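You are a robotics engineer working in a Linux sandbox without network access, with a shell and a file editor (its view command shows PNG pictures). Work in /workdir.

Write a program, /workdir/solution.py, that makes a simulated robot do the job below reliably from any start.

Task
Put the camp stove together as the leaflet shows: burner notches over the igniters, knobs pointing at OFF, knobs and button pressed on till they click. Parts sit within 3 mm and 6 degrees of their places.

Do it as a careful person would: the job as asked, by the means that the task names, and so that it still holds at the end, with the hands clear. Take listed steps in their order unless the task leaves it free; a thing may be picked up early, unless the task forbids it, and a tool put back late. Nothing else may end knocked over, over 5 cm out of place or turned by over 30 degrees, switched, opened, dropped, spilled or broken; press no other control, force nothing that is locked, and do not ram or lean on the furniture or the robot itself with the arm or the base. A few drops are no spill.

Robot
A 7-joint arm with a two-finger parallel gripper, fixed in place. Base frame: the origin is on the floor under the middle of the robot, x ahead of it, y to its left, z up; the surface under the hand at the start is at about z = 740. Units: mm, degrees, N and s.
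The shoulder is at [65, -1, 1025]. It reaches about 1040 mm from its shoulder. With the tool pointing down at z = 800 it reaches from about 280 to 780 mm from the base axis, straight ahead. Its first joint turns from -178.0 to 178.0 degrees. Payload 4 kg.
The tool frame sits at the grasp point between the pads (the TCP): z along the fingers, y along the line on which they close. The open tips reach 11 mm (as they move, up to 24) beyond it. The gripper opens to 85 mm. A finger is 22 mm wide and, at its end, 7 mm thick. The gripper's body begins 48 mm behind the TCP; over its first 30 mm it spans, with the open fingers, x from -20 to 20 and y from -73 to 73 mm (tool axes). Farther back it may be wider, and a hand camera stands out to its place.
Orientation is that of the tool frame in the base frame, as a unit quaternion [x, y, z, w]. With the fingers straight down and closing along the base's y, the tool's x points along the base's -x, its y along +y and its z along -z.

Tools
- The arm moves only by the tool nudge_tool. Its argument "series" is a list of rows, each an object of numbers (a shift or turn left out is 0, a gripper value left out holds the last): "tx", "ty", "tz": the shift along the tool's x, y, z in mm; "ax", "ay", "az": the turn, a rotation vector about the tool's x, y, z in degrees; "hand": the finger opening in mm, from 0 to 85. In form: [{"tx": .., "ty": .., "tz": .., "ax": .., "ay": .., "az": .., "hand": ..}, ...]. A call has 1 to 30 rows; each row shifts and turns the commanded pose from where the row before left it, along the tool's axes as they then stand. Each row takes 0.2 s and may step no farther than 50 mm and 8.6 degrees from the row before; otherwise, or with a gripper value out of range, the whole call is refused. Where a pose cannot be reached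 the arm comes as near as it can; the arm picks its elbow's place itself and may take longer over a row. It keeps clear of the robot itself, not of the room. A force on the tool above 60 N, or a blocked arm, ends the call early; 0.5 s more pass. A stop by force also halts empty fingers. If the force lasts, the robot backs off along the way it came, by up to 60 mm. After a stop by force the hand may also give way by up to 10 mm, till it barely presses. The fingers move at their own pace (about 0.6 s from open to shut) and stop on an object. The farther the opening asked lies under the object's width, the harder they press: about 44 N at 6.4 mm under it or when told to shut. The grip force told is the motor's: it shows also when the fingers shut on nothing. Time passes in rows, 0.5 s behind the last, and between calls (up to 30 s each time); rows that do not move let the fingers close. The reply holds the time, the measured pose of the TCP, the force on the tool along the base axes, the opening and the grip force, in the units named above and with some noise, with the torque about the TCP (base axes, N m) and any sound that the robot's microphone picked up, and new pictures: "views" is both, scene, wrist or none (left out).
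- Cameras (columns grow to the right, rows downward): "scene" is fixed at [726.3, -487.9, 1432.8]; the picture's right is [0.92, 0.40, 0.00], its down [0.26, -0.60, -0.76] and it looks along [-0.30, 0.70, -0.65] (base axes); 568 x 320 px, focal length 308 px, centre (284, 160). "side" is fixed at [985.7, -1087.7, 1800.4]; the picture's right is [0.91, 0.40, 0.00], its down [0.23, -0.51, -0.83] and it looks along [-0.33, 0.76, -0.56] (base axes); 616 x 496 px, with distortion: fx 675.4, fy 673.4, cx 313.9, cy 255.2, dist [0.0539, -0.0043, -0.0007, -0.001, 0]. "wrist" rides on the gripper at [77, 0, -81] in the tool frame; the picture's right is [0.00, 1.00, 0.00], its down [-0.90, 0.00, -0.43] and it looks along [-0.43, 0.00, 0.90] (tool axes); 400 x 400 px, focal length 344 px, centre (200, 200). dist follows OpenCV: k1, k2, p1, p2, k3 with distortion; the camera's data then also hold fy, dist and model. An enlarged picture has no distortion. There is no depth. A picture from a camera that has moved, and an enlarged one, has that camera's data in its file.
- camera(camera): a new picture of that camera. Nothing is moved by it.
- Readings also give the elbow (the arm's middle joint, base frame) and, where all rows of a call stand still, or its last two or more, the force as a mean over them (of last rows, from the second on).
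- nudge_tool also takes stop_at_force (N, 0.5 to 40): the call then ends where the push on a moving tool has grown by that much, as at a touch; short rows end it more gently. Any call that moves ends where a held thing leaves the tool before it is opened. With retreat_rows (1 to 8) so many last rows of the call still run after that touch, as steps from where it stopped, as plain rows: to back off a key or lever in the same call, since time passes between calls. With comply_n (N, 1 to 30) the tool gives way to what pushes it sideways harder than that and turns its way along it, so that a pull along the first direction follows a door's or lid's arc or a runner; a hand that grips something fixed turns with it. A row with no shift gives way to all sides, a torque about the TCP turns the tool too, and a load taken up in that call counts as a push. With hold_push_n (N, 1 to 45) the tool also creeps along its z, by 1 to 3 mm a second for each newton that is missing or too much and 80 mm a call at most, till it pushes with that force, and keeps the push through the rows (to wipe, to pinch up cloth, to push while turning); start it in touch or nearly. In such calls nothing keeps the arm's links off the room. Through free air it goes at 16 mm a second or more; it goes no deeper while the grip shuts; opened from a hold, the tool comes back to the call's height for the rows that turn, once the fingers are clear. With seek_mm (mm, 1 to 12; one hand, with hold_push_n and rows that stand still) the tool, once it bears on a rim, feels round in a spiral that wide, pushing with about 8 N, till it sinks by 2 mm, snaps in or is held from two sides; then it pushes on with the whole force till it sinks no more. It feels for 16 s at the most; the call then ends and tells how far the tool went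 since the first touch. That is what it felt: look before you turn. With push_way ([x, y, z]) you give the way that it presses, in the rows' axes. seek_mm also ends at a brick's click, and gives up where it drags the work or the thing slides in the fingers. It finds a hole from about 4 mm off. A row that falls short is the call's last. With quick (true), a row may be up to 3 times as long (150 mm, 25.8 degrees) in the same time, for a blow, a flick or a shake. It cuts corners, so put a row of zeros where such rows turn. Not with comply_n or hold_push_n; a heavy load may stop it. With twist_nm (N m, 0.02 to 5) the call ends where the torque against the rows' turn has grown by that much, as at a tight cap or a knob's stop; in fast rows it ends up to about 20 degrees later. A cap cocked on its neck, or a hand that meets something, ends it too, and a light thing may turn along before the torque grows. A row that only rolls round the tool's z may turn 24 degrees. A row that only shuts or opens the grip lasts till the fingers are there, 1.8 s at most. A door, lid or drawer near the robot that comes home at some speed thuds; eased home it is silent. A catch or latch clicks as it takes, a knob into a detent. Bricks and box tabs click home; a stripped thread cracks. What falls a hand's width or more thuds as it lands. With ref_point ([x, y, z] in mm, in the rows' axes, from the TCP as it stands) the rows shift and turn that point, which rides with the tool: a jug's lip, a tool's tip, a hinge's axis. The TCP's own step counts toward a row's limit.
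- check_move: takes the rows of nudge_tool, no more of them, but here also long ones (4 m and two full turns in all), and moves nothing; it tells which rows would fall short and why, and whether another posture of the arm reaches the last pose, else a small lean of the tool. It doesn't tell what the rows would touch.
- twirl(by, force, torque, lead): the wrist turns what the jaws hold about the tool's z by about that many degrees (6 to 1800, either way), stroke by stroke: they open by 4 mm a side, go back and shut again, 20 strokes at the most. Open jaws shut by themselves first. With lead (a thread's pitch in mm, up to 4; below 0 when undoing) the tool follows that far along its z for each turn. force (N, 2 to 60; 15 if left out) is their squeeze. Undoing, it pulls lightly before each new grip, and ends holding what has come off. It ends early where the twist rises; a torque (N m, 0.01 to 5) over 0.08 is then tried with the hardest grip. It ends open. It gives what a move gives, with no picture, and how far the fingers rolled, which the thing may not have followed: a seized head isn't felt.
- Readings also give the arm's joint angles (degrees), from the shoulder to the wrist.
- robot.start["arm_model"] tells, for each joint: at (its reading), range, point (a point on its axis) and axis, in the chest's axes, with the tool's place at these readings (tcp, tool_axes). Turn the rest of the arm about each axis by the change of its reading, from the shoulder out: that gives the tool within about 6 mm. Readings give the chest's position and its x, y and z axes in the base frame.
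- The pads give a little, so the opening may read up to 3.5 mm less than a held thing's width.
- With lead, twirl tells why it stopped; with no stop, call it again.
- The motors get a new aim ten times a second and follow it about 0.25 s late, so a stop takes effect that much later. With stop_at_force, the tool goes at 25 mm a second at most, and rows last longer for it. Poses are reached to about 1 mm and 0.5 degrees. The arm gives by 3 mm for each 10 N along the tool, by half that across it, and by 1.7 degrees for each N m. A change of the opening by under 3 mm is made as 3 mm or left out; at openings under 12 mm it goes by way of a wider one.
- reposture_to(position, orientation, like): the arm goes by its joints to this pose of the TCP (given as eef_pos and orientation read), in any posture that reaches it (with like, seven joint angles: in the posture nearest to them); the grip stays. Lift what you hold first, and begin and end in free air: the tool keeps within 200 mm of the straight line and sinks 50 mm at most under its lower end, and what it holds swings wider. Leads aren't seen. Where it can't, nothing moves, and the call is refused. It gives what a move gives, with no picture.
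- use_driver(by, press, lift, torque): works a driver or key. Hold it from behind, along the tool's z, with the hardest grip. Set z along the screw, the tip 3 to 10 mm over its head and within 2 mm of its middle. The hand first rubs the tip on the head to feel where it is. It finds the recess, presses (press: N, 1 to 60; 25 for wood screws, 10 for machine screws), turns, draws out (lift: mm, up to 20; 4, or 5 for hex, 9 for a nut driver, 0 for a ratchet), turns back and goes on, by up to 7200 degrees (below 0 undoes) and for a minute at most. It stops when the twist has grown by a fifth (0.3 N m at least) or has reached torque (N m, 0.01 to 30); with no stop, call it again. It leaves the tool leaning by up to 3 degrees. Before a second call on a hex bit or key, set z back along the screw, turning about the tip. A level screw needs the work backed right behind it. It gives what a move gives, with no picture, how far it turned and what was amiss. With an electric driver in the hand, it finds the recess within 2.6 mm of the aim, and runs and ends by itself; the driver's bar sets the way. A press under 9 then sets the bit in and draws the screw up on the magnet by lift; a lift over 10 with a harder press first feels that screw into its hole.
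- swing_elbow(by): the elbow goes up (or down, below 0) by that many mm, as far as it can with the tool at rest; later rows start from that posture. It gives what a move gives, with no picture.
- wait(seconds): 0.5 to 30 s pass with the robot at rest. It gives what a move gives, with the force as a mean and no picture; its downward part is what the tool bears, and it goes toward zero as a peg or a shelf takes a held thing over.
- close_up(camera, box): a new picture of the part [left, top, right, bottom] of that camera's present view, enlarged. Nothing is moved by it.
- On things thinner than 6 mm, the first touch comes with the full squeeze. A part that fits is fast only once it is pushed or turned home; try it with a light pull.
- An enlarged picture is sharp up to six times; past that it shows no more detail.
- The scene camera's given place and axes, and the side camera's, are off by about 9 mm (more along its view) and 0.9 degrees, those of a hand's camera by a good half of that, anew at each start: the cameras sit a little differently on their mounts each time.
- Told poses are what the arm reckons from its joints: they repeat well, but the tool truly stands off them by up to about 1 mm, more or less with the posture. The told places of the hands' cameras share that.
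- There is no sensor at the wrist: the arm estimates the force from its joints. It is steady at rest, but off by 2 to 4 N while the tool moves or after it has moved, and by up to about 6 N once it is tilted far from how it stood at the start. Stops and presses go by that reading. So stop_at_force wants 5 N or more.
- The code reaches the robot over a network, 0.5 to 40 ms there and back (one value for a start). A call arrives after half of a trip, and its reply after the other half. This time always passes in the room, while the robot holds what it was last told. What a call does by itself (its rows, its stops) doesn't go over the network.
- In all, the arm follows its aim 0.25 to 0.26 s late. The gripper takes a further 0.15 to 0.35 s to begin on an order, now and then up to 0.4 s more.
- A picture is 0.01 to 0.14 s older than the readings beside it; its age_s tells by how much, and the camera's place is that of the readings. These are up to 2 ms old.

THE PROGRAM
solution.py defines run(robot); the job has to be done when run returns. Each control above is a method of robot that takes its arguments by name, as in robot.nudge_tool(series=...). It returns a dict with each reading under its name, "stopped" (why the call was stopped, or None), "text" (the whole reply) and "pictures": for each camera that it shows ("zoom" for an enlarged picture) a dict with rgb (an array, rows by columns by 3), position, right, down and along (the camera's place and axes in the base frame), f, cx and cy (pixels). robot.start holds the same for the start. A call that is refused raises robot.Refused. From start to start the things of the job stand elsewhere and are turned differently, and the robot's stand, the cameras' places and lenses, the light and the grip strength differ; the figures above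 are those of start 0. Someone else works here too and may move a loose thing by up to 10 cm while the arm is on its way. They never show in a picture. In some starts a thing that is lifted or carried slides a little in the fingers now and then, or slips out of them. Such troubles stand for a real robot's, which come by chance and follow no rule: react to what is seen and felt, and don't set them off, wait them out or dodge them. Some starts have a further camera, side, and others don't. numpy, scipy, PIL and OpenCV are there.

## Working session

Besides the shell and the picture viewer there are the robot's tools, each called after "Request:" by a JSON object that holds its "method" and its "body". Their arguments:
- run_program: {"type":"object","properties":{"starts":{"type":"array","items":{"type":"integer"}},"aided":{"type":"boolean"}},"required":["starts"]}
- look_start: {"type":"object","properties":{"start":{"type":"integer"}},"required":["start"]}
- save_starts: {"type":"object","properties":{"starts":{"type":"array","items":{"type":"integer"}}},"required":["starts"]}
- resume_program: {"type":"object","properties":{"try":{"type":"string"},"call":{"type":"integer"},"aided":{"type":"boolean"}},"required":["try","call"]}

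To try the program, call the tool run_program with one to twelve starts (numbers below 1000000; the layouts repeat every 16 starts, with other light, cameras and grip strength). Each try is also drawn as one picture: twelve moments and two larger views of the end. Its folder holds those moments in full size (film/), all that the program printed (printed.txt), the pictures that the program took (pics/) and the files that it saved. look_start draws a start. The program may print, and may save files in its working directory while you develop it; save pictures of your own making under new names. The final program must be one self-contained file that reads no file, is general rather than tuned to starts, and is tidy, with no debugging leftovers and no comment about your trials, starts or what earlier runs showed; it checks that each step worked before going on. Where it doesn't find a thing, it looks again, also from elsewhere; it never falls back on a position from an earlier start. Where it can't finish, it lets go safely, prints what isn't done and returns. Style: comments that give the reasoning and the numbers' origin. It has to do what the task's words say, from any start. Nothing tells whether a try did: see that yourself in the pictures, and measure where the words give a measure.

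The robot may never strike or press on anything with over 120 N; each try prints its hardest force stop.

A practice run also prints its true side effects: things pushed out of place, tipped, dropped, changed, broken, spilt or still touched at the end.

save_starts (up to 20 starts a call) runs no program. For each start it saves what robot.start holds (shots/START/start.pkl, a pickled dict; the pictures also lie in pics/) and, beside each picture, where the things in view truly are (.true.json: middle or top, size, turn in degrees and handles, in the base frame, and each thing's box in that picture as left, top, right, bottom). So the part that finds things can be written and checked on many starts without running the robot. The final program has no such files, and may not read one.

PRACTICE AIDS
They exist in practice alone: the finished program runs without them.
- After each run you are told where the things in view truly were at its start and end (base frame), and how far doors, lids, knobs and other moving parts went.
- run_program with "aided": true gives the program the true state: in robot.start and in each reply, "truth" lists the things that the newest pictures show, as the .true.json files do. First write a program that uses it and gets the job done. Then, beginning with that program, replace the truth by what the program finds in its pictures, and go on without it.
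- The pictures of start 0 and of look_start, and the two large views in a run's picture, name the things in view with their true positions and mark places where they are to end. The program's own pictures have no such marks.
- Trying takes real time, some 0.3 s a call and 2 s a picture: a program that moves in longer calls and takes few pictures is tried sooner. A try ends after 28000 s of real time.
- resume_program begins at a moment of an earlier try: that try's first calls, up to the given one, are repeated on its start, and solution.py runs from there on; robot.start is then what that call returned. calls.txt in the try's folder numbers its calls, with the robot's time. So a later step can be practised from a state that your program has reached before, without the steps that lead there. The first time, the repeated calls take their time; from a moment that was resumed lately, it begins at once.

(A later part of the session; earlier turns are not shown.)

```bash
cd /workdir; cat src/6_job.py
```

```text
# ----------------------------------------------------------------------------- the job

TRIES = 12  # for each part; standing a toppled one up can take three of them
CLEAR_Z = TABLE_Z + 250  # where the hand ends, well above the 110 mm of the finished stove


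def misfit(kind, off):
    """What is wrong with a part that stands at off from its place, or None.

    The task allows 3 mm and 6 degrees. A part that hangs on something is 6 mm or more too
    high at one side, while a single picture tells heights to about 2 mm.
    """
    aside, turned = norm(off[:2, 3]), abs(wrap(yaw_of(off), kind.period)) if kind.period else 0
    high = off[2, 3] + kind.radius * np.sin(np.radians(tilt_of(off)))
    if aside > 2.6 or turned > 4.5 or high > 4.5:
        return 'it sat %.1f mm aside, %.1f mm high and %.1f degrees turned' % (aside, high, turned)
    return None


class Job:
    """Fetches the parts one by one and puts them on the stove."""

    def __init__(self, robot):
        self.arm = Arm(robot)
        self.bench = Bench(self.arm)
        self.placed = {}  # the part that was put on in each step
        self.done = set()  # the steps whose part has been seen to sit rightly

    def persist(self, name, tries, action):
        """Try an action until it works out."""
        for tried in range(1, tries + 1):
            try:
                return action()
            except (Trouble, self.arm.robot.Refused) as trouble:
                print('%s, try %d: %s' % (name, tried, trouble))
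        raise Trouble('%s, after %d tries' % (name, tries))

    def prepare(self):
        """Bring the elbow up, find the stove, calibrate on it and note where the parts lie."""
        arm, bench = self.arm, self.bench
        outward = azimuth(arm.pose[:3, 3] - arm.shoulder)
        arm.raise_elbow(pointing_down(arm.pose[:3, 3], outward + 90))
        self.persist('finding the stove', 3, bench.calibrate)
        bench.survey(lambda: False)

    # ---- finding a part

    def locate(self, kind, seat):
        """A loose part of a kind, freshly seen.

        One that is lost or has fallen comes first, since it may lie in its twin's way.
        """
        arm, bench = self.arm, self.bench
        home = carry(bench.stove, (*seat, STOVE_TOP))
        for _ in range(4):
            for shift in (0, 70):
                bench.survey(lambda: not bench.lacks(kind), shift)
            fallen = [part for part in bench.loose(kind) if not part.standing]
            if fallen or bench.lacks(kind):
                bench.forget(*fallen)
                part = self.recover(kind, fallen[0].middle if fallen else home)
                if not part.standing:
                    return part
            place = min((part.middle for part in bench.loose(kind)),
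                        key=lambda middle: norm(middle - home))
            bench.look(place, 320)
            bench.note(arm.picture())
            near = [part for part in bench.loose(kind) if norm(part.middle - place) < 15]
            if near and self.inspect(near[0], kind.period / 2):
                return near[0]
            bench.forget(*near)
        raise Trouble('it was not found')

    def recover(self, kind, last):
        """Find a part that may lie anyhow on table or stove, from its last place outwards."""
        arm, bench = self.arm, self.bench
        lookouts = carry(bench.front, [(x, y, 0) for x, y in LOOKOUTS + [LARGE, SMALL]])
        for lookout in [last] + sorted(lookouts, key=lambda place: norm(place - last)):
            bench.look((*lookout[:2], TABLE_Z), 400)
            places = strays(arm.picture(), kind, TABLE_Z + STOVE_TOP / 2, bench.bodies())
            # Near its seat, its outline can be taken for that of what lies under it.
            places += [last] * (lookout is last)
            fits = [fit_anyhow(kind, arm.close_up(place[None], kind.size + 16), place)[0]
                    for place in places
                    if bench.trespass([place]) < 40 and norm((place - arm.shoulder)[:2]) > 200]
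            for fit in sorted(fits, key=lambda fit: -fit.quality):
                part = Part(bench, kind, fit.pose, 1.0)
                if fit.quality > 0.35 and self.triangulate(part):
                    bench.parts.append(part)
                    return part
        raise Trouble('it was not found on the table or the stove')

    def inspect(self, part, turn):
        """Measure a loose part in an enlarged picture; False if it is not there.

        Its height and tilt are known better than one picture tells them and are kept. They
        are set free only to judge the match, which a slight error of scale would spoil.
        """
        shape, bodies = part.kind.shape, self.bench.bodies(part)
        picture = self.arm.close_up(part.points, 9)
        best, axes = Fit(part.pose), inv(part.pose) @ level(part.middle)
        for span in (4, 16):
            _, pose = search(shape, [part.pose], picture, bodies, span, turn)
            fit = refine(shape, pose, [picture], bodies, STANDING, axes=axes)
            fit.quality = refine(shape, fit.pose, [picture], bodies, FREE, (0.6, 0.35)).quality
            best = max(best, fit, key=lambda fit: fit.quality)
            if best.quality > 0.7:
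                break
        # A toppled part is seen at a graze, where fewer of its edges show clearly.
        there = best.quality > (0.5 if part.standing else 0.3)
        if there:
            part.pose = best.pose
        return there

    def triangulate(self, part):
        """Measure a part in whatever lie from two sides; False if it is not there.

        From straight above, neither a slight tilt nor which side is up would show well.
        """
        arm, bench, kind = self.arm, self.bench, part.kind
        bodies, pictures = bench.bodies(part), []
        for spin in (-70, 70):
            bench.look(part.middle, 230 + kind.radius, spin, slant=25)
            pictures.append(arm.close_up(part.middle[None], kind.size + 16))
        fits = [fit_in_views(kind.shape, fit.pose, first, second, bodies)
                for first, second in itertools.permutations(pictures)
                for fit in [Fit(part.pose)] + fit_anyhow(kind, first, part.middle)[:4]]
        fits = [fit for fit in fits if fit.quality > 0.55 and bench.bears(part, fit.pose)]
        if fits:
            part.pose = max(fits, key=lambda fit: fit.quality).pose
            if tilt_of(part.pose) < 6 and part.pose[2, 3] < TABLE_Z + 4:
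                part.pose = on_table(part.pose)
        return bool(fits)

    # ---- taking it

    def take(self, part, grip):
        """Close the fingers on a part, with the tool at a pose in the part's frame."""
        arm, bench, kind = self.arm, self.bench, part.kind
        if grip is None:
            raise Trouble('the hand could not get at it')
        planned = part.pose @ grip
        back = UP - planned[2, 1] * planned[:3, 1]  # upwards, between the planes of the pads
        bench.travel(shifted(planned, back * APPROACH), wide_opening(kind))
        # Someone may have moved it while the hand was on its way.
        there = self.inspect(part, min(6.0, kind.period))
        target = part.pose @ grip
        if not there or norm(target[:3, 3] - planned[:3, 3]) > 6:
            raise Trouble('it was no longer where it had been seen')
        arm.move(shifted(target, back * (kind.height + 8)), 15)
        if arm.feel(target, 4):
            raise Trouble('the fingers met something on their way down')
        arm.grip(0)
        part.in_hand = inv(arm.pose) @ part.pose
        self.check_hold(part)

    def holds(self, part):
        """The pads give, so the opening may read up to 3.5 mm under the width."""
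        width, squeeze = part.kind.width, self.arm.reading['gripper_force']
        return max(0.8, width - 4) < self.arm.opening < width + 4 and squeeze > 10

    def check_hold(self, part):
        if not self.holds(part):
            raise Trouble('the fingers stood at %.1f mm, not at its width' % self.arm.opening)

    # ---- carrying it

    @staticmethod
    def pads(part):
        """The pose of the spot that the pads pinch, in a held part's frame."""
        return inv(part.in_hand) @ frame((0, 0, tip_depth(part.kind.width) - 5))

    def measure_held(self, part):
        """Find out how a part sits between the pads, where it can slide, swing and sag."""
        arm, kind, shape, pads = self.arm, part.kind, part.kind.shape, self.pads(part)
        self.check_hold(part)
        picture, expected = arm.close_up(part.points, 10), part.pose
        best = Fit(expected)

        def likelihood(fit):
            # A head's teeth can pass for its notch, so a turn has to earn its better match.
            return fit.quality - norm(turn_of(inv(expected) @ fit.pose)) / 400

        # A part that is held by a thin wall sags sideways; a disc rolls between the pads.
        sags, rolls = 18 * (kind.width < 4), 24 * (kind.period == 360)
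        for slide, sag, swing, roll in ((2, 0, 4, rolls), (3, sags, 6, 0), (10, 0, 30, 0),
                                        (8, sags, 14, rolls)):
            guesses = [expected @ pads @ frame(turn=(x, y, 0)) @ inv(pads) @ level(yaw=z)
                       for x, y, z in grid(steps(sag, 2), steps(swing, 2), steps(roll, 3))]
            step = max(0.6, slide / 12)
            shifts = grid(steps(slide, step), [0], steps(slide, step)) @ arm.pose[:3, :3].T
            ranked = rank_poses(shape, guesses, shifts, picture, [], step)
            fits = [refine(shape, pose, [picture], [], (3, 0.8, 1.5, 2, 3, 3), windows, axes=pads)
                    for pose in [expected] + [pose for _, pose in ranked[:3]]
                    for windows in ((2, 1.2, 0.6, 0.35, 0.35), (0.8, 0.5, 0.35, 0.35))]
            best = max([best] + fits, key=likelihood)
            if best.quality > 0.68:
                break
        if best.quality < 0.45:
            raise Trouble('it could not be made out in the fingers')
        part.in_hand = inv(arm.pose) @ best.pose

    def aim(self, part, goal, rise=0.0):
        """The tool pose that holds a part rise mm over a goal."""
        return shifted(goal @ inv(part.in_hand), UP * rise)

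    def carry_over(self, part, goals, aside=(0,)):
        """Lift a part and carry it over everything to the easiest goal, which is returned."""
        arm, bench = self.arm, self.bench
        height = bench.carrying_height(part)
        rise = height - part.points[:, 2].min()
        if rise > 2:
            arm.lift(rise, 20)
        self.check_hold(part)
        goal = choose_goal(bench, part, goals)
        if goal is None:
            raise Trouble('the hand could not set it down as it held it')
        over = self.aim(part, goal, height - goal[2, 3])
        back = -level(yaw=yaw_of(over))[:3, 0]
        arm.move(min((arm.within_reach(shifted(over, back * far)) for far in aside),
                     key=lambda pose: min(bench.cost(pose), 99) // 3), 35)
        return goal

    def release(self, part):
        """Open by 4 mm a side, which the fingers have room for at every seat, and rise."""
        arm = self.arm
        part.pose, part.in_hand = part.pose, None
        arm.grip(part.kind.width + 8)
        arm.lift(APPROACH, 12)

    def empty_hand(self):
        """Stand what the hand holds on the table. A lost part stays noted where it fell from."""
        arm, bench, part = self.arm, self.bench, self.bench.held()
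        if part is None:
            return
        arm.nudge([{}, {}])
        if self.holds(part):
            put = choose_rest(bench, part)
            if put is None:
                raise Trouble('there was no free spot to set it down on')
            bench.travel(shifted(put, UP * 25))
            arm.feel(shifted(put, UP * -8), 3)
        self.release(part)

    # ---- putting it on

    def seats(self, kind, seat):
        """All poses in which a kind of part sits rightly on its seat."""
        return [self.bench.stove @ level((*seat, kind.seat_z), yaw)
                for yaw in range(0, 360, kind.period or 15)]

    def put_on(self, part, seat):
        """Bring a held part to its seat, feel it home and let go of it."""
        arm, bench, kind = self.arm, self.bench, part.kind
        # It stops short of the seat at first, so that the camera sees the seat past it.
        self.carry_over(part, self.seats(kind, seat), aside=(40, 20, 0))
        self.measure_held(part)
        bench.track_stove()
        goal = self.carry_over(part, self.seats(kind, seat))
        arm.move(self.aim(part, goal, kind.lead + 8), 12)
        self.measure_held(part)
        arm.clicked = False
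        arm.feel(self.aim(part, goal, kind.lead + 3), 4)
        arm.feel(self.aim(part, goal, -3), 2)
        if not self.is_down(part, goal):
            arm.push(10, seek_mm=4)
            if not self.is_down(part, goal):
                # What lies under it may have been disturbed and is to be looked at again.
                self.done -= set([step for step in STEPS if step in self.done
                                  and step[1] == seat][-1:])
                raise Trouble('it did not go down on to its seat')
        part.on_stove, part.clicked = inv(bench.stove) @ goal, arm.clicked
        self.release(part)

    def press(self, part):
        """Press a part on until it clicks, from above: between the pads it would slide.

        A push that is some 7 mm off its middle tips it and keeps the catch from taking. So
        the fingertips bear evenly and low down: astride a knob's bar, shut on the button.
        """
        arm, bench, options = self.arm, self.bench, []
        opening, top = part.kind.press
        for turn, tilt in grid((90, 270), TILTS):
            pose = pointing_down((0, 0, 0), yaw_of(bench.stove) + turn, tilt)
            # Tilted fingertips bear on their rounded edge, about 6 mm off their middle.
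            edge = carry(pose, (-6 * np.sign(tilt), 0, tip_depth(opening)))
            options.append(((tilt / 10) ** 2, shifted(pose, carry(part.pose, UP * top) - edge)))
        pose = cheapest(options, lambda pose: bench.cost(pose, APPROACH / 2),
                        lambda pose: bench.crowding(pose, opening, part))
        if pose is None:
            raise Trouble('the hand could not get at it to press it')
        bench.travel(shifted(pose, UP * 25), opening)
        arm.feel(shifted(pose, UP * 10), 5)
        arm.feel(pose, 3)
        # Push fits take 30 N at most; the push grows in steps so that it is no harder.
        for force in (14, 20, 26, 32, 38):
            if not arm.clicked:
                arm.push(force)
        arm.lift(APPROACH, 12)
        part.clicked = arm.clicked
        if not part.clicked:
            part.pose, part.on_stove = part.pose, None
            raise Trouble('it did not click')

    def is_down(self, part, goal):
        """Whether a held part has come down, judged at the pads since it may hinge there."""
        self.measure_held(part)
        off, pads = inv(goal) @ part.pose, self.pads(part)[:3, 3]
        return norm(off[:2, 3]) < 3.5 and (carry(off, pads) - pads)[2] < 4.5

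    def verify(self, part):
        """Look at a part that has been let go; if it is not in its place it counts as loose."""
        arm, bench, kind, goal = self.arm, self.bench, part.kind, part.on_stove
        bench.look(part.pose[:3, 3], 240 + kind.radius)
        bench.track_stove()
        home, bodies = part.pose, bench.bodies(part)
        picture = arm.close_up(carry(home, kind.shape.points), 10)
        _, pose = search(kind.shape, [home], picture, bodies, 5, min(10, kind.period))
        fit = refine(kind.shape, pose, [picture], bodies, (5, 5, 2, 1.5, 1.5, 5))
        if fit.quality > 0.5 and not misfit(kind, inv(home) @ fit.pose):
            return
        # Before it is taken off again, two more views have to bear that out.
        part.pose, part.on_stove = fit.pose if fit.quality > 0.5 else home, None
        if not self.triangulate(part):
            raise Trouble('it was not seen in its place')
        if misfit(kind, inv(home) @ part.pose):
            raise Trouble(misfit(kind, inv(home) @ part.pose))
        part.on_stove = goal

    def install(self, step):
        """Get a step's part on to its seat, or just look at it if it is there already."""
        kind, seat = step
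        self.done.discard(step)
        self.empty_hand()
        for earlier in STEPS[:STEPS.index(step)]:
            if earlier not in self.done:
                self.install(earlier)
        part = self.placed.get(step)
        if part is None or part.on_stove is None:
            part = self.locate(kind, seat)
            grip = choose_grasp(self.bench, part, self.seats(kind, seat))
            if grip is None:
                self.take(part, choose_pinch(self.bench, part))
                raise Trouble('it has to be stood on a free spot first')
            self.take(part, grip)
            self.put_on(part, seat)
            self.placed[step] = part
        if kind.press and not part.clicked:
            self.press(part)
        self.verify(part)
        self.done.add(step)

    def assemble(self):
        """Go through the leaflet's steps."""
        self.prepare()
        # What lies on top is looked at twice, since later steps may have disturbed it.
        for step in STEPS + STEPS[4:]:
            self.persist(step[0].name, TRIES, lambda: self.install(step))

    def withdraw(self):
        """Stand whatever the hand still holds on the table, and lift the hand clear."""
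        arm = self.arm
        self.persist('letting go', 3, self.empty_hand)
        arm.lift(max(0, CLEAR_Z - arm.pose[2, 3]))


def run(robot):
    """Do the job, get the hand clear whatever happens, and tell what is left undone."""
    job = Job(robot)
    for stage in (job.assemble, job.withdraw):
        try:
            stage()
        except (Trouble, robot.Refused) as trouble:
            print('Given up: %s.' % trouble)
    missing = [kind.name for kind, seat in STEPS if (kind, seat) not in job.done]
    print('Not put on: %s.' % ', '.join(missing) if missing else 'The stove is put together.')
```

```bash
cd /workdir; cat src/2_vision.py
```

```text
# ------------------------------------------------------------------------------ vision

def sample(image, pixels):
    """The image's values at an array of (column, row) pairs with two leading axes."""
    pixels = np.clip(pixels, -1e4, 1e4).astype(np.float32)
    return cv2.remap(image, pixels[..., 0], pixels[..., 1], cv2.INTER_LINEAR)


def edge_field(image, valid=None):
    """Thinned edges as (cos, sin) of twice their normal's angle, and the grain's slope.

    Doubling the angle makes the sense of the contrast irrelevant, and an edge counts
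    about one as soon as it stands out of the grain, so that light hardly matters.
    """
    dx, dy = cv2.Sobel(image, -1, 1, 0) / 8, cv2.Sobel(image, -1, 0, 1) / 8
    xx, yy, xy = (dx * dx).sum(2), (dy * dy).sum(2), (dx * dy).sum(2)
    slope = np.sqrt(xx + yy)
    valid = np.ones(slope.shape, bool) if valid is None else valid
    grain = max(0.0015, float(np.median(slope[valid]))) if valid.any() else 1.0
    angle = 0.5 * np.arctan2(2 * xy, xx - yy)
    across = np.dstack([np.cos(angle), np.sin(angle)])
    pixels = np.dstack(np.meshgrid(np.arange(slope.shape[1]), np.arange(slope.shape[0])))
    ridge = valid & (slope >= sample(slope, pixels + across))
    ridge &= slope > sample(slope, pixels - across)
    weight = ridge / (xx + yy + (3 * grain) ** 2)
    return (np.dstack([xx - yy, 2 * xy]) * weight[..., None]).astype(np.float32), grain


def spread(field, sigma):
    """An edge field widened to sigma pixels, with a lone edge still counting one."""
    wide = cv2.GaussianBlur(field, (0, 0), sigma) * np.float32(np.sqrt(2 * np.pi) * sigma)
    return wide / np.maximum(1, norm(wide, axis=2, keepdims=True))


class Picture:
    """One picture with its camera. mount corrects the told camera; hand may hide things."""

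    def __init__(self, data, mount=np.eye(4), hand=()):
        self.rgb = np.ascontiguousarray(data['rgb'])
        axes = np.column_stack([data['right'], data['down'], data['along']])
        self.told = frame(data['position'], np.degrees(Rotation.from_matrix(axes).as_rotvec()))
        self.mount = mount
        self.focal = data['f']
        self.middle = np.array([data['cx'], data['cy']]) - 0.5
        self.size = np.array(self.rgb.shape[1::-1])
        # The square root evens out the contrast of edges in the light and in the shade.
        self.image = cv2.GaussianBlur(np.sqrt(self.rgb.astype(np.float32) / 255), (0, 0), 0.8)
        self.field, self.grain = edge_field(self.image)
        self.hand = list(hand)

    @property
    def camera(self):
        return self.told @ self.mount

    def project(self, points, camera=None):
        """Pixels of points. The side camera's slight distortion is left out."""
        seen = carry(inv(self.camera if camera is None else camera), points)
        return seen[..., :2] / np.maximum(seen[..., 2:], 1.0) * self.focal + self.middle

    def inside(self, pixels):
        return ((pixels > 3) & (pixels < self.size - 4)).all(-1)

    def scale(self, points):
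        """Pixels per mm at the points."""
        return self.focal / np.median(carry(inv(self.camera), points)[..., 2])

    def ground(self, z):
        """Where the picture's middle lies on the level z."""
        eye, along = self.camera[:3, 3], self.camera[:3, 2]
        return eye + along * (z - eye[2]) / along[2]

    def unhidden(self, points, bodies):
        """Which of the points lie in the picture with no body and no finger before them."""
        eye, clear = self.camera[:3, 3], self.inside(self.project(points))
        for shape, pose in list(bodies) + self.hand:
            into = inv(pose)
            clear[clear] = ~shape.hides(carry(into, eye), carry(into, points[clear]))
        return clear

    def edges(self, shape, pose, bodies):
        """The shape's edge points that show here: which they are, and their normals."""
        points, tangents = carry(pose, shape.points), shape.tangents @ pose[:3, :3].T
        which = shape.shown(carry(inv(pose), self.camera[:3, 3]))
        which = which[self.unhidden(points[which], [(shape, pose)] + list(bodies))]
        way = self.project(points[which] + 0.1 * tangents[which]) - self.project(points[which])
        return which, way[:, ::-1] * [1, -1] / (norm(way, axis=1, keepdims=True) + 1e-12)

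    def nearest_edges(self, pixels, normals, window):
        """How far along each normal, within window pixels, an edge lies; nan if none."""
        offsets = steps(window + 1.5, 0.5)
        lines = pixels[:, None] + offsets[:, None] * normals[:, None]
        beside = 1.2 * normals[:, None, ::-1] * [1, -1]
        left, middle, right = (sample(self.image, lines + k * beside) for k in (-1, 0, 1))
        profile = (left + middle + right) / 3
        slope = norm(profile[:, 2:] - profile[:, :-2], axis=2)
        before, here, after = slope[:, :-2], slope[:, 1:-1], slope[:, 2:]
        askew = norm(right - left, axis=2)[:, 2:-2] / 2.4
        offsets = offsets[2:-2]
        peak = (here >= before) & (here > after) & (here > 2 * self.grain) & (askew < 0.6 * here)
        merit = peak * np.minimum(here, 12 * self.grain) * np.exp(-(offsets / window) ** 2)
        best = np.arange(len(pixels)), merit.argmax(1)
        bend = np.minimum(before[best] - 2 * here[best] + after[best], -1e-9)
        found = offsets[best[1]] + 0.25 * (before[best] - after[best]) / bend
        return np.where(merit[best] > 0, found, np.nan)

    def from_above(self, image, centre, half, z, cell):
        """An image laid on the level z round centre: the map, its points, where it holds."""
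        xs, ys = np.meshgrid(centre[0] + steps(half, cell), centre[1] + steps(half, cell))
        points = np.dstack([xs, ys, 0 * xs + z])
        pixels = self.project(points)
        return sample(image, pixels), points, self.inside(pixels)

    def plan_edges(self, z, cell, bodies, masked=None):
        """The edge field and the points of what shows on the level z, past bodies and a mask."""
        centre = self.ground(TABLE_Z)
        half = min(300.0, 0.62 * self.size[0] / self.scale(centre[None]))
        plan, points, valid = self.from_above(self.image, centre, half, z, cell)
        coarse = points[::5, ::5]
        clear = self.unhidden(coarse.reshape(-1, 3), bodies).reshape(coarse.shape[:2])
        valid &= cv2.resize(clear.astype(np.uint8), valid.shape) > 0
        if masked is not None:
            valid &= self.from_above(masked, centre, half, z, cell)[0] == 0
        return edge_field(plan, valid)[0], points


def rank_poses(shape, guesses, shifts, picture, bodies, tolerance, most=500):
    """(score, pose) with the best of the shifts for each guess, best first.

    The score is the share of the shown edge points (so many at most) that have a like edge
    within tolerance mm.
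    """
    field = spread(picture.field, max(0.8, tolerance * picture.scale(guesses[0][None, :3, 3])))
    ranked = []
    for guess in guesses:
        which, normals = picture.edges(shape, guess, bodies)
        if len(which) < 12:
            ranked.append((0.0, guess))
            continue
        some = slice(None, None, 1 + len(which) // most)
        points, (nx, ny) = carry(guess, shape.points[which[some]]), normals[some].T
        found = sample(field, picture.project(points + shifts[:, None]))
        scores = (found[..., 0] * (nx * nx - ny * ny) + found[..., 1] * 2 * nx * ny).mean(1)
        ranked.append((scores.max(), shifted(guess, shifts[scores.argmax()])))
    return sorted(ranked, key=lambda entry: -entry[0])


class Fit:
    """A fitted pose, and as its quality the share of its edges that the pictures show.

    Glare and shade hide up to 0.4 of a thing's true edges, while chance edges match up to
    0.3 of those of a wrong pose. The limits put on a quality lie between 0.3 and 0.6 for that.
    """

    def __init__(self, pose, quality=0.0):
        self.pose, self.quality = pose, quality


# As the task tells, the hand camera is about 5 mm and 0.5 degrees off, more along its view.
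MOUNT_DOUBT = (5, 5, 10, 0.5, 0.5, 0.5)
STANDING = (5, 5, 0.01, 0.01, 0.01, 5)  # the doubt of a thing that stands on a known level,
FREE = (5, 5, 3, 4, 4, 5)  # of one that may be a little raised or tilted,
ANYHOW = (8, 8, 15, 15, 15, 15)  # and of one that has fallen


def refine(shape, pose, pictures, bodies, doubt, windows=(1.0, 0.6, 0.35, 0.35), expected=None,
           axes=np.eye(4), mount_too=False):
    """Pull a shape's edges on to those of the pictures, by robust least squares.

    The pose stays near expected (else near itself) as far as doubt says: three shifts and
    three turns, about axes that are given in the shape's frame. windows are the search
    widths in mm, round by round. With mount_too the pictures' mount is fitted as well.
    """
    expected = pose if expected is None else expected
    doubt = np.concatenate([doubt, MOUNT_DOUBT if mount_too else []])
    mount = pictures[0].mount
    away = inv(expected @ axes) @ pose @ axes
    state = np.concatenate([away[:3, 3], turn_of(away), mount[:3, 3], turn_of(mount)])
    state = state[:len(doubt)]

    def placed(values):
        thing = expected @ axes @ frame(values[:3], values[3:6]) @ inv(axes)
        return thing, frame(values[6:9], values[9:]) if mount_too else mount

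    for window in windows:
        pose, mount = placed(state)
        probes = [placed(state + 1e-3 * unit) for unit in np.eye(len(state))]
        rows, shown, matched = [], 0, 0
        for picture in pictures:
            picture.mount = mount
            which, normals = picture.edges(shape, pose, bodies)
            if len(which) < 12:
                continue
            points = shape.points[which]
            pixels, scale = picture.project(carry(pose, points)), picture.scale(carry(pose, points))
            reach = max(1.5, window * scale)
            gaps = picture.nearest_edges(pixels, normals, reach)
            slopes = [((picture.project(carry(thing, points), picture.told @ other) - pixels)
                       * normals).sum(1) / 1e-3 for thing, other in probes]
            # Errors along an edge go together, so a picture counts as 60 points at most.
            noise = max(0.35, 0.06 * scale)
            trust = np.full(len(gaps), min(1.0, 60 / len(gaps)) / noise ** 2)
            softness = np.full(len(gaps), max(noise, 0.3 * reach))
            rows.append(np.column_stack([gaps, trust, softness] + slopes)[~np.isnan(gaps)])
            shown += len(gaps)
            matched += (np.abs(gaps) < max(0.9, 0.25 * scale)).sum()
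        if shown < 12:
            return Fit(pose)
        rows, change = np.vstack(rows), np.zeros(len(state))
        (gaps, trust, softness), slopes = rows[:, :3].T, rows[:, 3:]
        for _ in range(6):
            weighted = slopes.T * trust / (1 + ((gaps - slopes @ change) / softness) ** 2)
            normal = weighted @ slopes + np.diag(doubt ** -2.0)
            change = np.linalg.solve(normal, weighted @ gaps - state / doubt ** 2)
        state = state + change
    pose, mount = placed(state)
    for picture in pictures:
        picture.mount = mount
    return Fit(pose, matched / shown)


def peaks(scores, count, apart):
    """The indices of a map's highest values, at least apart cells from each other."""
    scores = scores.astype(np.float32)
    for _ in range(count):
        row, column = np.unravel_index(scores.argmax(), scores.shape)
        yield row, column
        cv2.circle(scores, (int(column), int(row)), int(apart), -1e9, -1)


def green_plates(picture, centre, half, z, cell):
    """(score, pose) of the places where a green plate of the stove's size shows."""
    colours = cv2.GaussianBlur(picture.rgb.astype(np.float32) + 4, (0, 0), 1)
    # The brightest fifth of a picture is mostly the pale table, which tells the colour cast.
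    brightness = colours.sum(2)
    white = np.median(colours[brightness > np.quantile(brightness, 0.8)], 0)
    red, green, blue = (colours / white).T
    # The enamel has twice as much green as red or blue, and much less where it gleams.
    greenness = np.clip((np.log(green / np.maximum(red, blue)).T - 0.05) / 0.15, 0, 1)
    plan, points, _ = picture.from_above(greenness, centre, half, z + STOVE_TOP, cell)
    patch = np.dstack(np.meshgrid(steps(290, cell), steps(290, cell)))
    yaws, maps = np.arange(0, 180, 3), []
    for yaw in yaws:
        # A plate scores by how much greener it is than a 40 mm border round it.
        beyond = (np.abs(patch @ level(yaw=yaw)[:2, :2]) - STOVE_HALF).max(2)
        plate, border = beyond < 0, (beyond >= 0) & (beyond < 40)
        kernel = plate / plate.sum() - border / border.sum()
        maps.append(cv2.filter2D(plan, -1, kernel, borderType=cv2.BORDER_CONSTANT))
    best, which = np.max(maps, 0), np.argmax(maps, 0)
    return [(best[at], level((*points[at][:2], z), yaws[which[at]]))
            for at in peaks(best, 2, 300 / cell) if best[at] > 0.2]


def spot_rings(picture, bodies):
    """(score, kind, place) wherever the circles of a part that stands on the table show."""
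    cell = 1.0

    @functools.lru_cache(None)
    def field_at(height):
        field, points = picture.plan_edges(TABLE_Z + height, cell, bodies)
        return spread(field, 1.2), points

    spots = []
    for kind in KINDS:
        scores = 0
        for radius, height in kind.rings:
            field, points = field_at(height)
            x, y = np.meshgrid(steps(radius + 2, cell), steps(radius + 2, cell))
            ring = np.maximum(0, 1 - np.abs(np.hypot(x, y) - radius) / cell)
            angle = 2 * np.arctan2(y, x)
            for channel, wave in enumerate((np.cos(angle), np.sin(angle))):
                scores += cv2.filter2D(field[..., channel], -1, ring * wave / ring.sum(),
                                       borderType=cv2.BORDER_CONSTANT) / len(kind.rings)
        spots += [(float(scores[at]), kind, np.array([*points[at][:2], TABLE_Z]))
                  for at in peaks(scores, 3, kind.radius / cell) if scores[at] > 0.4]
    return spots


def has_look(picture, kind, place):
    """Whether the colour at a place is a kind's, measured against what lies round it."""
    angles = np.radians(np.arange(0, 360, 10))
    circle = np.column_stack([np.cos(angles), np.sin(angles), 0 * angles])

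    def colour(radii, z):
        pixels = picture.project(np.vstack([place + r * circle + z * UP for r in radii]))
        pixels = pixels[picture.inside(pixels)]
        return np.median(sample(picture.image, pixels[None])[0], 0) ** 2 if len(pixels) else 1

    hollow = kind.width < kind.radius / 4
    radii = [kind.radius - 4] if hollow else [0.5 * kind.radius, 0.75 * kind.radius]
    tone = colour(radii, kind.rings[0][1]) / colour([kind.radius + 12, kind.radius + 18], 0)
    tone = tone * np.ones(3)
    # Black parts have 0.2 to 0.6 of the table's brightness and bare metal 0.8 or more.
    if kind.look == 'red':
        return tone[0] > 1.25 * tone[1]
    return tone.mean() < 0.7 if kind.look == 'dark' else tone.mean() > 0.55


def search(shape, guesses, picture, bodies, span, turn):
    """The best (score, pose) within span mm and turn degrees of the guesses, coarse to fine."""
    reach = norm(shape.points[:, :2], axis=1).max()
    while True:
        step = max(0.6, span / 8)
        turn_step = np.degrees(1.3 * step / reach)
        poses = [guess @ level(yaw=yaw) for guess in guesses for yaw in steps(turn, turn_step)]
        shifts = grid(steps(span, step), steps(span, step), [0])
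        ranked = rank_poses(shape, poses, shifts, picture, bodies, 0.7 * step)
        if step < 1.3:
            return ranked[0]
        guesses, span, turn = [ranked[0][1]], 2 * step, min(turn, 1.5 * turn_step)


def strays(picture, kind, z, bodies):
    """Places on the level z with edges all round, at a kind's size, that no body explains."""
    known, cell = np.zeros(picture.size[::-1], np.uint8), max(1.0, kind.size / 40)
    for shape, pose in bodies:
        which, _ = picture.edges(shape, pose, bodies)
        for pixel in picture.project(carry(pose, shape.points[which])):
            cv2.circle(known, pixel.round().astype(int).tolist(), 3, 1, -1)
    field, points = picture.plan_edges(z, cell, [], known)
    field, sides = spread(field, 0.08 * kind.size / cell + 0.5), []
    x, y = np.meshgrid(steps(1.1 * kind.size, cell), steps(1.1 * kind.size, cell))
    for angle in np.radians(np.arange(0, 360, 30)):
        out, radius = x * np.cos(angle) + y * np.sin(angle), np.hypot(x, y)
        sector = (out > np.maximum(0.6 * kind.radius, 0.93 * radius)) & (radius < 1.1 * kind.size)
        across = field @ np.float32([np.cos(2 * angle), np.sin(2 * angle)])
        sides.append(cv2.dilate(across, sector.astype(np.uint8)))
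    scores = cv2.GaussianBlur(np.clip(sides, 0, 1).mean(0), (0, 0), 0.1 * kind.size / cell)
    # A closed outline scores about 1, a disc on edge 0.7, and a corner or a shadow less.
    return [points[at] for at in peaks(scores, 5, kind.size / cell) if scores[at] > 0.68]


def fit_anyhow(kind, picture, place):
    """Fits, best first, of a part that lies anyhow on table or stove, in the line to place."""
    rings, eye = kind.shape.round_part(), picture.camera[:3, 3]
    ray, centred = (place - eye) / (place - eye)[2], frame(-UP * kind.height / 2)
    lowest = eye + ray * (TABLE_Z + kind.height / 2 - eye[2])
    tolerance, apart = min(2.5, kind.size / 22), 15 if kind.radius < 40 else 12
    guesses = [level(lowest, heading) @ frame(turn=(0, tilt, 0)) @ centred
               for tilt in range(0, 181, apart) for heading in
               np.linspace(0, 360, 2 + int(360 * np.sin(np.radians(tilt)) / apart))[1:]]
    aside = steps(2 + kind.size / 4, 1.3 * tolerance)
    shifts = grid(aside, aside, np.linspace(0, 90, 5 if kind.radius < 40 else 7))
    shifts[:, :2] += shifts[:, 2:] * ray[:2]
    # The round edges give a rough tilt. Most things come to rest flat, so that is tried first.
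    ranked = rank_poses(rings, guesses, shifts, picture, [], tolerance, most=100)
    ranked.sort(key=lambda entry: -entry[0] - 0.1 * (abs(entry[1][2, 2]) > 0.999))
    windows, unlike, fits = np.geomspace(2 * tolerance, 0.5, 4), [], []
    for _, pose in ranked:
        if len(unlike) < 10 and all(pose[:, 2] @ other < 0.93 for other in unlike):
            unlike.append(pose[:, 2])
            pose = refine(rings, pose, [picture], [], ANYHOW, windows).pose
            # The other edges tell the turn about the axis, and then the tilt more closely.
            for turns in (grid([0], [0], kind.yaws), grid(steps(16, 4), steps(16, 4), [0])):
                turned = [pose @ inv(centred) @ frame(turn=turn) @ centred for turn in turns]
                near = grid(steps(tolerance, tolerance), steps(tolerance, tolerance), [0])
                _, pose = rank_poses(kind.shape, turned, near, picture, [], min(1.2, tolerance))[0]
            fits.append(refine(kind.shape, pose, [picture], [], ANYHOW, windows))
    return sorted(fits, key=lambda fit: -fit.quality)


def fit_in_views(shape, pose, first, second, bodies):
    """A pose that one picture gave, with its depth taken from a second one."""
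    ray = pose[:3, 3] - first.camera[:3, 3]
    depths = np.outer(steps(30, 1.5), ray / norm(ray))
    _, pose = rank_poses(shape, [pose], depths, second, [], 1.2)[0]
    fit = refine(shape, pose, [first, second], bodies, ANYHOW, (2.5, 1.5, 1.2, 0.8, 0.8))
    # The told poses of the hand are up to 1 mm off, which each picture is allowed for.
    singly = [refine(shape, fit.pose, [picture], bodies, [1.0] * 6, (1, 0.6, 0.4))
              for picture in (first, second)]
    return Fit(fit.pose, np.mean([single.quality for single in singly]))
```

```bash
cd /workdir; cat src/5_plan.py; cat dev/dbg.py; cat dev/mk.sh; cat dev/lib.py; cat dev/score.py
```

```text
# ------------------------------------------------------------------ choosing a grasp

TILTS = (0, 8, 16, 23, 30, 36, -8, -16, -23, -30)
# Tilted farther, the camera would meet the table, or the forearm the stove.
LEAST_TILT, MOST_TILT = -45, 60
APPROACH = 40.0  # how high over its final pose the hand stops for a last look


def cheapest(options, *costs):
    """Of some (cost, thing), the cheapest thing after more costs are added; None if none will do.

    The costs are slow to work out, so each is added only while a thing can still win.
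    """
    queue = [(cost, 0, index) for index, (cost, _) in enumerate(options) if np.isfinite(cost)]
    heapq.heapify(queue)
    while queue:
        total, added, index = heapq.heappop(queue)
        if added == len(costs):
            return options[index][1]
        total += costs[added](options[index][1])
        if np.isfinite(total):
            heapq.heappush(queue, (total, added + 1, index))
    return None


def at_end(which, cost):
    """A cost of one of two poses, worked out once for each pose however often it comes up."""
    known = {}

    def remembered(ends):
        key = (np.round(ends[which], 2) + 0.0).tobytes()
        if key not in known:
            known[key] = cost(ends[which])
        return known[key]

    return remembered


def grip_pose(kind, x, y, yaw, tilt):
    """The tool's pose in a part's frame, with the pads' lowest corner on the band's floor.

    The tool tilts about the line on which it closes, so the pads stay upright. The more
    it tilts, the nearer that corner comes to the grip, where the pads would else be short.
    """
    pose, side = pointing_down((0, 0, 0), yaw, tilt), -PAD_HALF if tilt > 0 else PAD_HALF
    corner = carry(pose, (side, 0, tip_depth(kind.width)))
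    beside = side * (1 - abs(tilt) / 60) * level(yaw=yaw)[:3, 0]
    return shifted(pose, (x, y, kind.band[0]) + beside - corner)


def wide_opening(kind):
    """7 mm to spare on either side; the inner finger then still clears a bowl's cone."""
    return kind.width + 14


def hand_tilt(pose):
    """The tilt of pointing_down that a tool pose has."""
    return np.degrees(np.arctan2(pose[2, 0], -pose[2, 2]))


def askew(take):
    """A cost of taking a part that leans: the fingers should close about on the level."""
    slope, tilt = abs(take[2, 1]), hand_tilt(take)
    return 10 * slope if slope < 0.5 and LEAST_TILT < tilt < MOST_TILT else np.inf


def bycatch(bench, take, part):
    """An endless cost if the closing fingers would meet anything besides the part."""
    return 0.0 if np.isfinite(bench.crowding(take, part.kind.width, part, least=0.5)) else np.inf


def choose_grasp(bench, part, goals):
    """The easiest grip with which a part is taken and set down at a goal, or None.

    Parts at the table's far end are only reached with a tilted hand, and the last joint
    cannot turn all round, so taking and setting down have to be planned together.
    """
    kind, arm, options = part.kind, bench.arm, []
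    lift = UP * (bench.carrying_height(part) - part.pose[2, 3])
    for (x, y, yaw, extra), tilt in itertools.product(kind.grips, TILTS):
        grip = grip_pose(kind, x, y, yaw, tilt)
        cost = (tilt / 16) ** 2 + extra + askew(part.pose @ grip)
        options += [(cost + abs(wrap(yaw_of(goal) - yaw_of(part.pose))) / 300,
                     (part.pose @ grip, goal @ grip)) for goal in goals]

    def way_cost(ends):
        way = arm.path(shifted(ends[0], lift), shifted(ends[1], UP * APPROACH), 45)
        return min(8.0, max(bench.cost(pose) for pose in way[::2])) / 4

    ends = cheapest(options,
                    at_end(0, lambda take: bench.cost(take, lift[2])),
                    at_end(1, lambda put: bench.cost(put, APPROACH)),
                    at_end(0, lambda take: bench.crowding(take, wide_opening(kind), part)),
                    at_end(0, lambda take: bycatch(bench, take, part)),
                    at_end(1, lambda put: bench.crowding(put, kind.width + 8, part)), way_cost)
    return None if ends is None else inv(part.pose) @ ends[0]


def choose_goal(bench, part, goals):
    """The goal that the hand reaches most easily with a part as it now holds it, or None."""
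    puts = [goal @ inv(part.in_hand) for goal in goals]
    # The limits are looser than when the grasp was chosen, since the part shifts a little
    # in the fingers. If these touch down just before the part, the hand stops at the touch.
    put = cheapest([(norm(turn_of(inv(bench.arm.pose) @ put)) / 100, put) for put in puts],
                   lambda put: 2 * bench.cost(put, APPROACH / 2),
                   lambda put: bench.crowding(put, part.kind.width + 8, part, least=-2))
    return None if put is None else put @ part.in_hand


def choose_pinch(bench, part):
    """A grip for a part that lies anyhow, which lets the hand turn it far towards upright.

    The hand turns it about the line on which the fingers close, by little more than a
    right angle, so a part that lies upside down needs two turns.
    """
    kind, options = part.kind, []
    for (x, y, yaw, extra), lean in itertools.product(kind.grips, range(-180, 180, 6)):
        take = part.pose @ pointing_down((x, y, np.mean(kind.band)), yaw, lean)
        tilt = hand_tilt(take)
        spot = frame((0.15 * tilt, 0, 5 - tip_depth(kind.width)))  # near the pads' lowest corner
        left = max(0, -30 - lean, lean - 50)
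        options += [(left / 4 + (tilt / 30) ** 2 + askew(take) + extra / 4 + rise / 2,
                     shifted(take @ spot, UP * rise)) for rise in (0, 2, 4)]
    take = cheapest(options, lambda take: bench.cost(take, 150),
                    lambda take: bench.crowding(take, wide_opening(kind)),
                    lambda take: bycatch(bench, take, part))
    return None if take is None else inv(part.pose) @ take


def choose_rest(bench, part):
    """The tool pose that stands a held part on a free spot, as nearly upright as it can be.

    A disc that is let go at up to 65 degrees falls on to its underside by itself.
    """
    kind, options = part.kind, []
    lean, spots = hand_tilt(inv(part.in_hand)), bench.free_spots(part)
    for tilt in range(LEAST_TILT, 81, 5):
        pose = pointing_down((0, 0, 0), 0, tilt)
        points = carry(pose @ part.in_hand, kind.shape.points)
        # Where the hand reaches lower than the part, the part has to fall the last bit.
        bottom = points[:, 2].min()
        fall = max(0.0, bottom + 3 - carry(pose, hand_shape(round(kind.width)).points)[:, 2].min())
        pose = shifted(pose, (*-points[:, :2].mean(0), fall - bottom))
        if fall < 25:
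            cost = ((lean - tilt) / 15) ** 2 + (max(0, abs(tilt) - 45) / 15) ** 2 + fall / 8
            options += [(cost + max(0, 60 - room) / 15, level(place, yaw) @ pose)
                        for room, place in spots[:40] for yaw in ALL_ROUND]
    return cheapest(options, lambda put: bench.cost(put, 150),
                    lambda put: bench.crowding(put, kind.width + 8, part))


# ======================= development only =======================
import time as _time
np.set_printoptions(precision=2, suppress=True, linewidth=200)
_log = open('log.txt', 'w')
_state = dict(n=0, calls=0, job=None, where='')
def _p(*a):
    print(*a, file=_log, flush=True)
def _d(pose):
    return f'{pose[:3,3]} {turn_of(pose)}'
_refine = refine
_pinit = Picture.__init__
def _pinit2(self, data, mount=np.eye(4), hand=()):
    _pinit(self, data, mount, hand); self.opening_ = _state.get("opening") if hand else None
Picture.__init__ = _pinit2
_pending = []
def _flush():
    if not _pending: return
    fit, shape, pic, bodies, caller = max(_pending, key=lambda e: round(e[0].quality, 2))
    qs = ' '.join('%.2f' % e[0].quality for e in _pending)
    _pending.clear(); _state['last'] = fit
    _state['n'] += 1
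    im = cv2.resize(pic.rgb, None, fx=1.5, fy=1.5, interpolation=cv2.INTER_CUBIC)
    which, n = pic.edges(shape, fit.pose, bodies)
    for u in (pic.project(carry(fit.pose, shape.points[which])) + 0.5) * 1.5 - 0.5:
        cv2.circle(im, (int(round(u[0] * 16)), int(round(u[1] * 16))), 14, (255, 0, 0), -1, cv2.LINE_AA, 4)
    cv2.imwrite(f"fit_{_state['n']:03d}_{caller}.jpg", im[..., ::-1])
    import pickle
    names = {id(k.shape): k.name for k in KINDS}; names[id(STOVE)] = 'stove'
    pickle.dump(dict(png=cv2.imencode('.png', pic.rgb)[1], told=pic.told, mount=pic.mount, focal=pic.focal, middle=pic.middle, opening=pic.opening_, shape=names[id(shape)], pose=fit.pose, quality=fit.quality, bodies=[(names[id(b)], q) for b, q in bodies], caller=caller), open(f"fit_{_state['n']:03d}.pkl", 'wb'))
    _p(f"      fit {_state['n']} {caller} q={fit.quality:.2f} n={len(which)} ({qs}) spread=")
def refine(shape, pose, pictures, bodies, *a, **k):
    fit = _refine(shape, pose, pictures, bodies, *a, **k)
    import sys
    caller = sys._getframe(1).f_code.co_name
    if caller not in ('sightings', 'note', 'calibrate', 'fit_anyhow', 'fit_in_views'):
        if _pending and (_pending[0][2] is not pictures[0] or _pending[0][1] is not shape): _flush()
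        _pending.append((fit, shape, pictures[0], bodies, caller))
    return fit
_nudge = Arm.nudge
def _nudge2(self, rows, **o):
    _flush()
    r = _nudge(self, rows, **o)
    t = self.reading
    extra = [k for k in t if k not in ('stopped', 'text', 'clock', 'eef_pos', 'orientation', 'ft_force', 'moment', 'gripper_width', 'gripper_force', 'joint angles', 'elbow', 'chest position', 'chest axes', 'pictures', 'truth') and not k.startswith('joints allow') and k != 'mean force']
    if r or o or extra or 'reach' in t['text'] or any('hand' in x for x in rows[:1]) and len(rows) <= 3:
        _p(f"      nudge t={t['clock']} {o} pos={t['eef_pos']} F={t['ft_force']} w={t['gripper_width']} gf={t['gripper_force']} stopped={r and r[:110]} {[(k, t[k]) for k in extra]}", t['text'][:300] if 'reach' in t['text'] else '')
    return r
Arm.nudge = _nudge2
_move = Arm.move
def _move2(self, pose, *a, **k):
    import sys
    far = norm(pose[:3,3]-self.pose[:3,3])
    try:
        _move(self, pose, *a, **k)
    finally:
        m = inv(pose) @ self.pose
        if _state.get('moves') or norm(m[:3,3]) > 4: _p(f'        move {sys._getframe(1).f_code.co_name} {far:.0f} miss {_d(m)}')
Arm.move = _move2
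_state['moves'] = False
def _wrap(cls, name, after=None):
    f = getattr(cls, name)
    def g(self, *a, **k):
        job = self
        part = a[0] if a and isinstance(a[0], Part) else None
        before = None if part is None or part.in_hand is None else part.in_hand.copy(), job.bench.stove
        _state['fits'] = []
        try:
            r = f(self, *a, **k)
        except Trouble as e:
            _flush()
            _p(f"  !! {name} t={job.arm.reading['clock']}: {e}")
            raise
        _flush()
        _p(f"  {name} t={job.arm.reading['clock']}", after(job, a, r, before) if after else '')
        return r
    setattr(cls, name, g)
def _heldchange(job, a, r, before):
    h = a[0].in_hand
    return f"change {h[:3,3]-before[0][:3,3]} {turn_of(h @ inv(before[0]))} F={job.arm.reading['ft_force']} w={job.arm.opening}"
_wrap(Job, 'prepare', lambda j, a, r, b: f'stove {_d(j.bench.stove)} mount {_d(j.arm.mount)} parts {len(j.bench.parts)}')
_wrap(Job, 'locate', lambda j, a, r, b: f'===== {r.kind.name} {_d(r.pose)}')
_wrap(Job, 'inspect', lambda j, a, r, b: f'{r} {_d(a[0].pose)}')
_wrap(Job, 'triangulate', lambda j, a, r, b: f'{r} {_d(a[0].pose)}')
_wrap(Job, 'take', lambda j, a, r, b: f"tilt {np.degrees(np.arcsin(j.arm.pose[2,0])):.0f} q={j.arm.reading['joint angles']}")
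_wrap(Job, 'measure_held', _heldchange)
_wrap(Job, 'carry_over', lambda j, a, r, b: f"q={j.arm.reading['joint angles']}")
_wrap(Job, 'is_down', lambda j, a, r, b: f'{r} part in goal ' + _d(inv(a[1]) @ a[0].pose))
_wrap(Job, 'put_on', lambda j, a, r, b: f"stove change {_d(inv(b[1]) @ j.bench.stove)}")
_wrap(Job, 'release')
_wrap(Job, 'verify', lambda j, a, r, b: f'{_d(inv(a[0].pose) @ _state["last"].pose)} stove change {_d(inv(b[1]) @ j.bench.stove)}')
_run = run
def run(robot):
    try:
        _run(robot)
    finally:
        _p('cpu', _time.process_time())
_wrap(Job, 'press')

_wrap(Job, 'recover', lambda j, a, r, b: f'{r.kind.name} {_d(r.pose)} tilt {tilt_of(r.pose):.0f} from {a[1]}')
_wrap(Job, 'empty_hand')
_fiv = fit_in_views
def fit_in_views(shape, pose, first, second, bodies):
    fit = _fiv(shape, pose, first, second, bodies)
    if _pending and _pending[0][4] != 'views': _flush()
    _pending.append((fit, shape, first, bodies, 'views'))
    return fit
_strays = strays
def strays(*a):
    r = _strays(*a); _p('      strays', np.round(r)); return r
_hp = Arm.hand_picture
def _hp2(self, data):
    _state['opening'] = self.opening
    p = _hp(self, data)
    e = inv(CAMERA) @ inv(self.pose) @ p.told
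    _state.setdefault('tolds', []).append(np.concatenate([e[:3, 3], turn_of(e)]))
    return p
Arm.hand_picture = _hp2
_run2 = run
def run(robot):
    try:
        _run2(robot)
    finally:
        t = np.array(_state['tolds']); _p('told mount', t.mean(0), t.std(0), np.abs(t - t.mean(0)).max(0))
#!/bin/sh
cd /workdir; cat src/[1-9]*.py dev/dbg.py $1 > solution.py
import glob, json, sys, os, time
import numpy as np
from PIL import Image
src=''.join(open(f).read() for f in sorted(glob.glob('/workdir/src/[1-9]*.py')))
exec(compile(src,'src','exec'))
_P=Picture.__init__
def _compat(self,data,mount=np.eye(4),opening=None):
    _P(self,data,mount); self.tool=self.told@inv(CAMERA)
    if opening is not None: self.hand=[(hand_shape(round(opening)),self.tool)]
Picture.__init__=_compat
def load(f):
    d=json.load(open(f[:-4]+'.json')); d['rgb']=np.array(Image.open(f).convert('RGB'))
    return d
def truth(s):
    t={}
    for f in glob.glob(f'/workdir/shots/{s%16}/pics/*.true.json'):
        for x in json.load(open(f))['things']: t[(x['name'],tuple(x['centre']))]=x
    return list(t.values())
def survey_dir(s):
    return '/workdir/runs/006_start0' if s==0 else glob.glob(f'/workdir/runs/00[78]_start{s}')[0]
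def survey(s):
    d=survey_dir(s); cal=np.load(d+'/cal.npz')
    return cal,[Picture(load(f),cal['mount'],85) for f in sorted(glob.glob(d+'/pics/*wrist.png'))[-6:]]
def draw(pic,items,bodies=(),scale=2):
    im=cv2.resize(pic.rgb,None,fx=scale,fy=scale,interpolation=cv2.INTER_CUBIC)
    for shape,pose in items:
        which,n=pic.edges(shape,pose,[b for b in bodies if b[0] is not shape])
        for u in (pic.project(carry(pose,shape.points[which]))+0.5)*scale-0.5:
            cv2.circle(im,(int(round(u[0]*16)),int(round(u[1]*16))),12,(255,0,0),-1,cv2.LINE_AA,4)
    return im
import pickle
SHAPES={k.name:k.shape for k in KINDS}; SHAPES['stove']=STOVE
KIND={k.name:k for k in KINDS}
def loadfit(f):
    d=pickle.load(open(f,'rb')); t=d['told']
    pic=Picture(dict(rgb=cv2.imdecode(d['png'],1),right=t[:3,0],down=t[:3,1],along=t[:3,2],position=t[:3,3],f=d['focal'],cx=d['middle'][0]+.5,cy=d['middle'][1]+.5),d['mount'],d['opening'])
    return d,pic,[(SHAPES[n],q) for n,q in d['bodies']]
def unpack(d):
    t=d['told']
    return Picture(dict(rgb=cv2.imdecode(d['png'],1),right=t[:3,0],down=t[:3,1],along=t[:3,2],position=t[:3,3],f=d['focal'],cx=d['middle'][0]+.5,cy=d['middle'][1]+.5),d['mount'],d['opening'])
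def loaddrop(f):
    d=pickle.load(open(f,'rb')); d['wide']=unpack(d['wide']); d['pics']=[unpack(p) for p in d['pics']]
    d['bodies']=[(SHAPES[n],q) for n,q in d['bodies']]; d['kind']=KIND[d['kind']]; d['name']=f.split('/')[-2][4:].replace('start','s')+'/'+f[-6:-4]
    return d
def sheet(ims,labels,cols,size,out):
    T=[]
    for im,l in zip(ims,labels):
        im=cv2.resize(im,(size,size),interpolation=cv2.INTER_AREA); cv2.putText(im,l,(3,13),0,0.42,(255,255,0),1,cv2.LINE_AA); T.append(im)
    while len(T)%cols: T.append(0*T[0])
    Image.fromarray(np.vstack([np.hstack(T[i:i+cols]) for i in range(0,len(T),cols)])).save(out)
"""Summarise dev logs of the given run folders."""
import sys,re,glob
for d in sys.argv[1:]:
    L=open(d+'/log.txt').read().split('\n')
    q=[(float(re.search(r'q=([0-9.]+)',l).group(1)),l.split()[1],l.split()[2]) for l in L if l.startswith('      fit ')]
    print(d[5:],'low:',' '.join(f'{n}:{c}:{v}' for v,n,c in q if v<0.62), '| tri',sum('triangulate t' in l for l in L),'seek',sum('seek_mm' in l for l in L))
```

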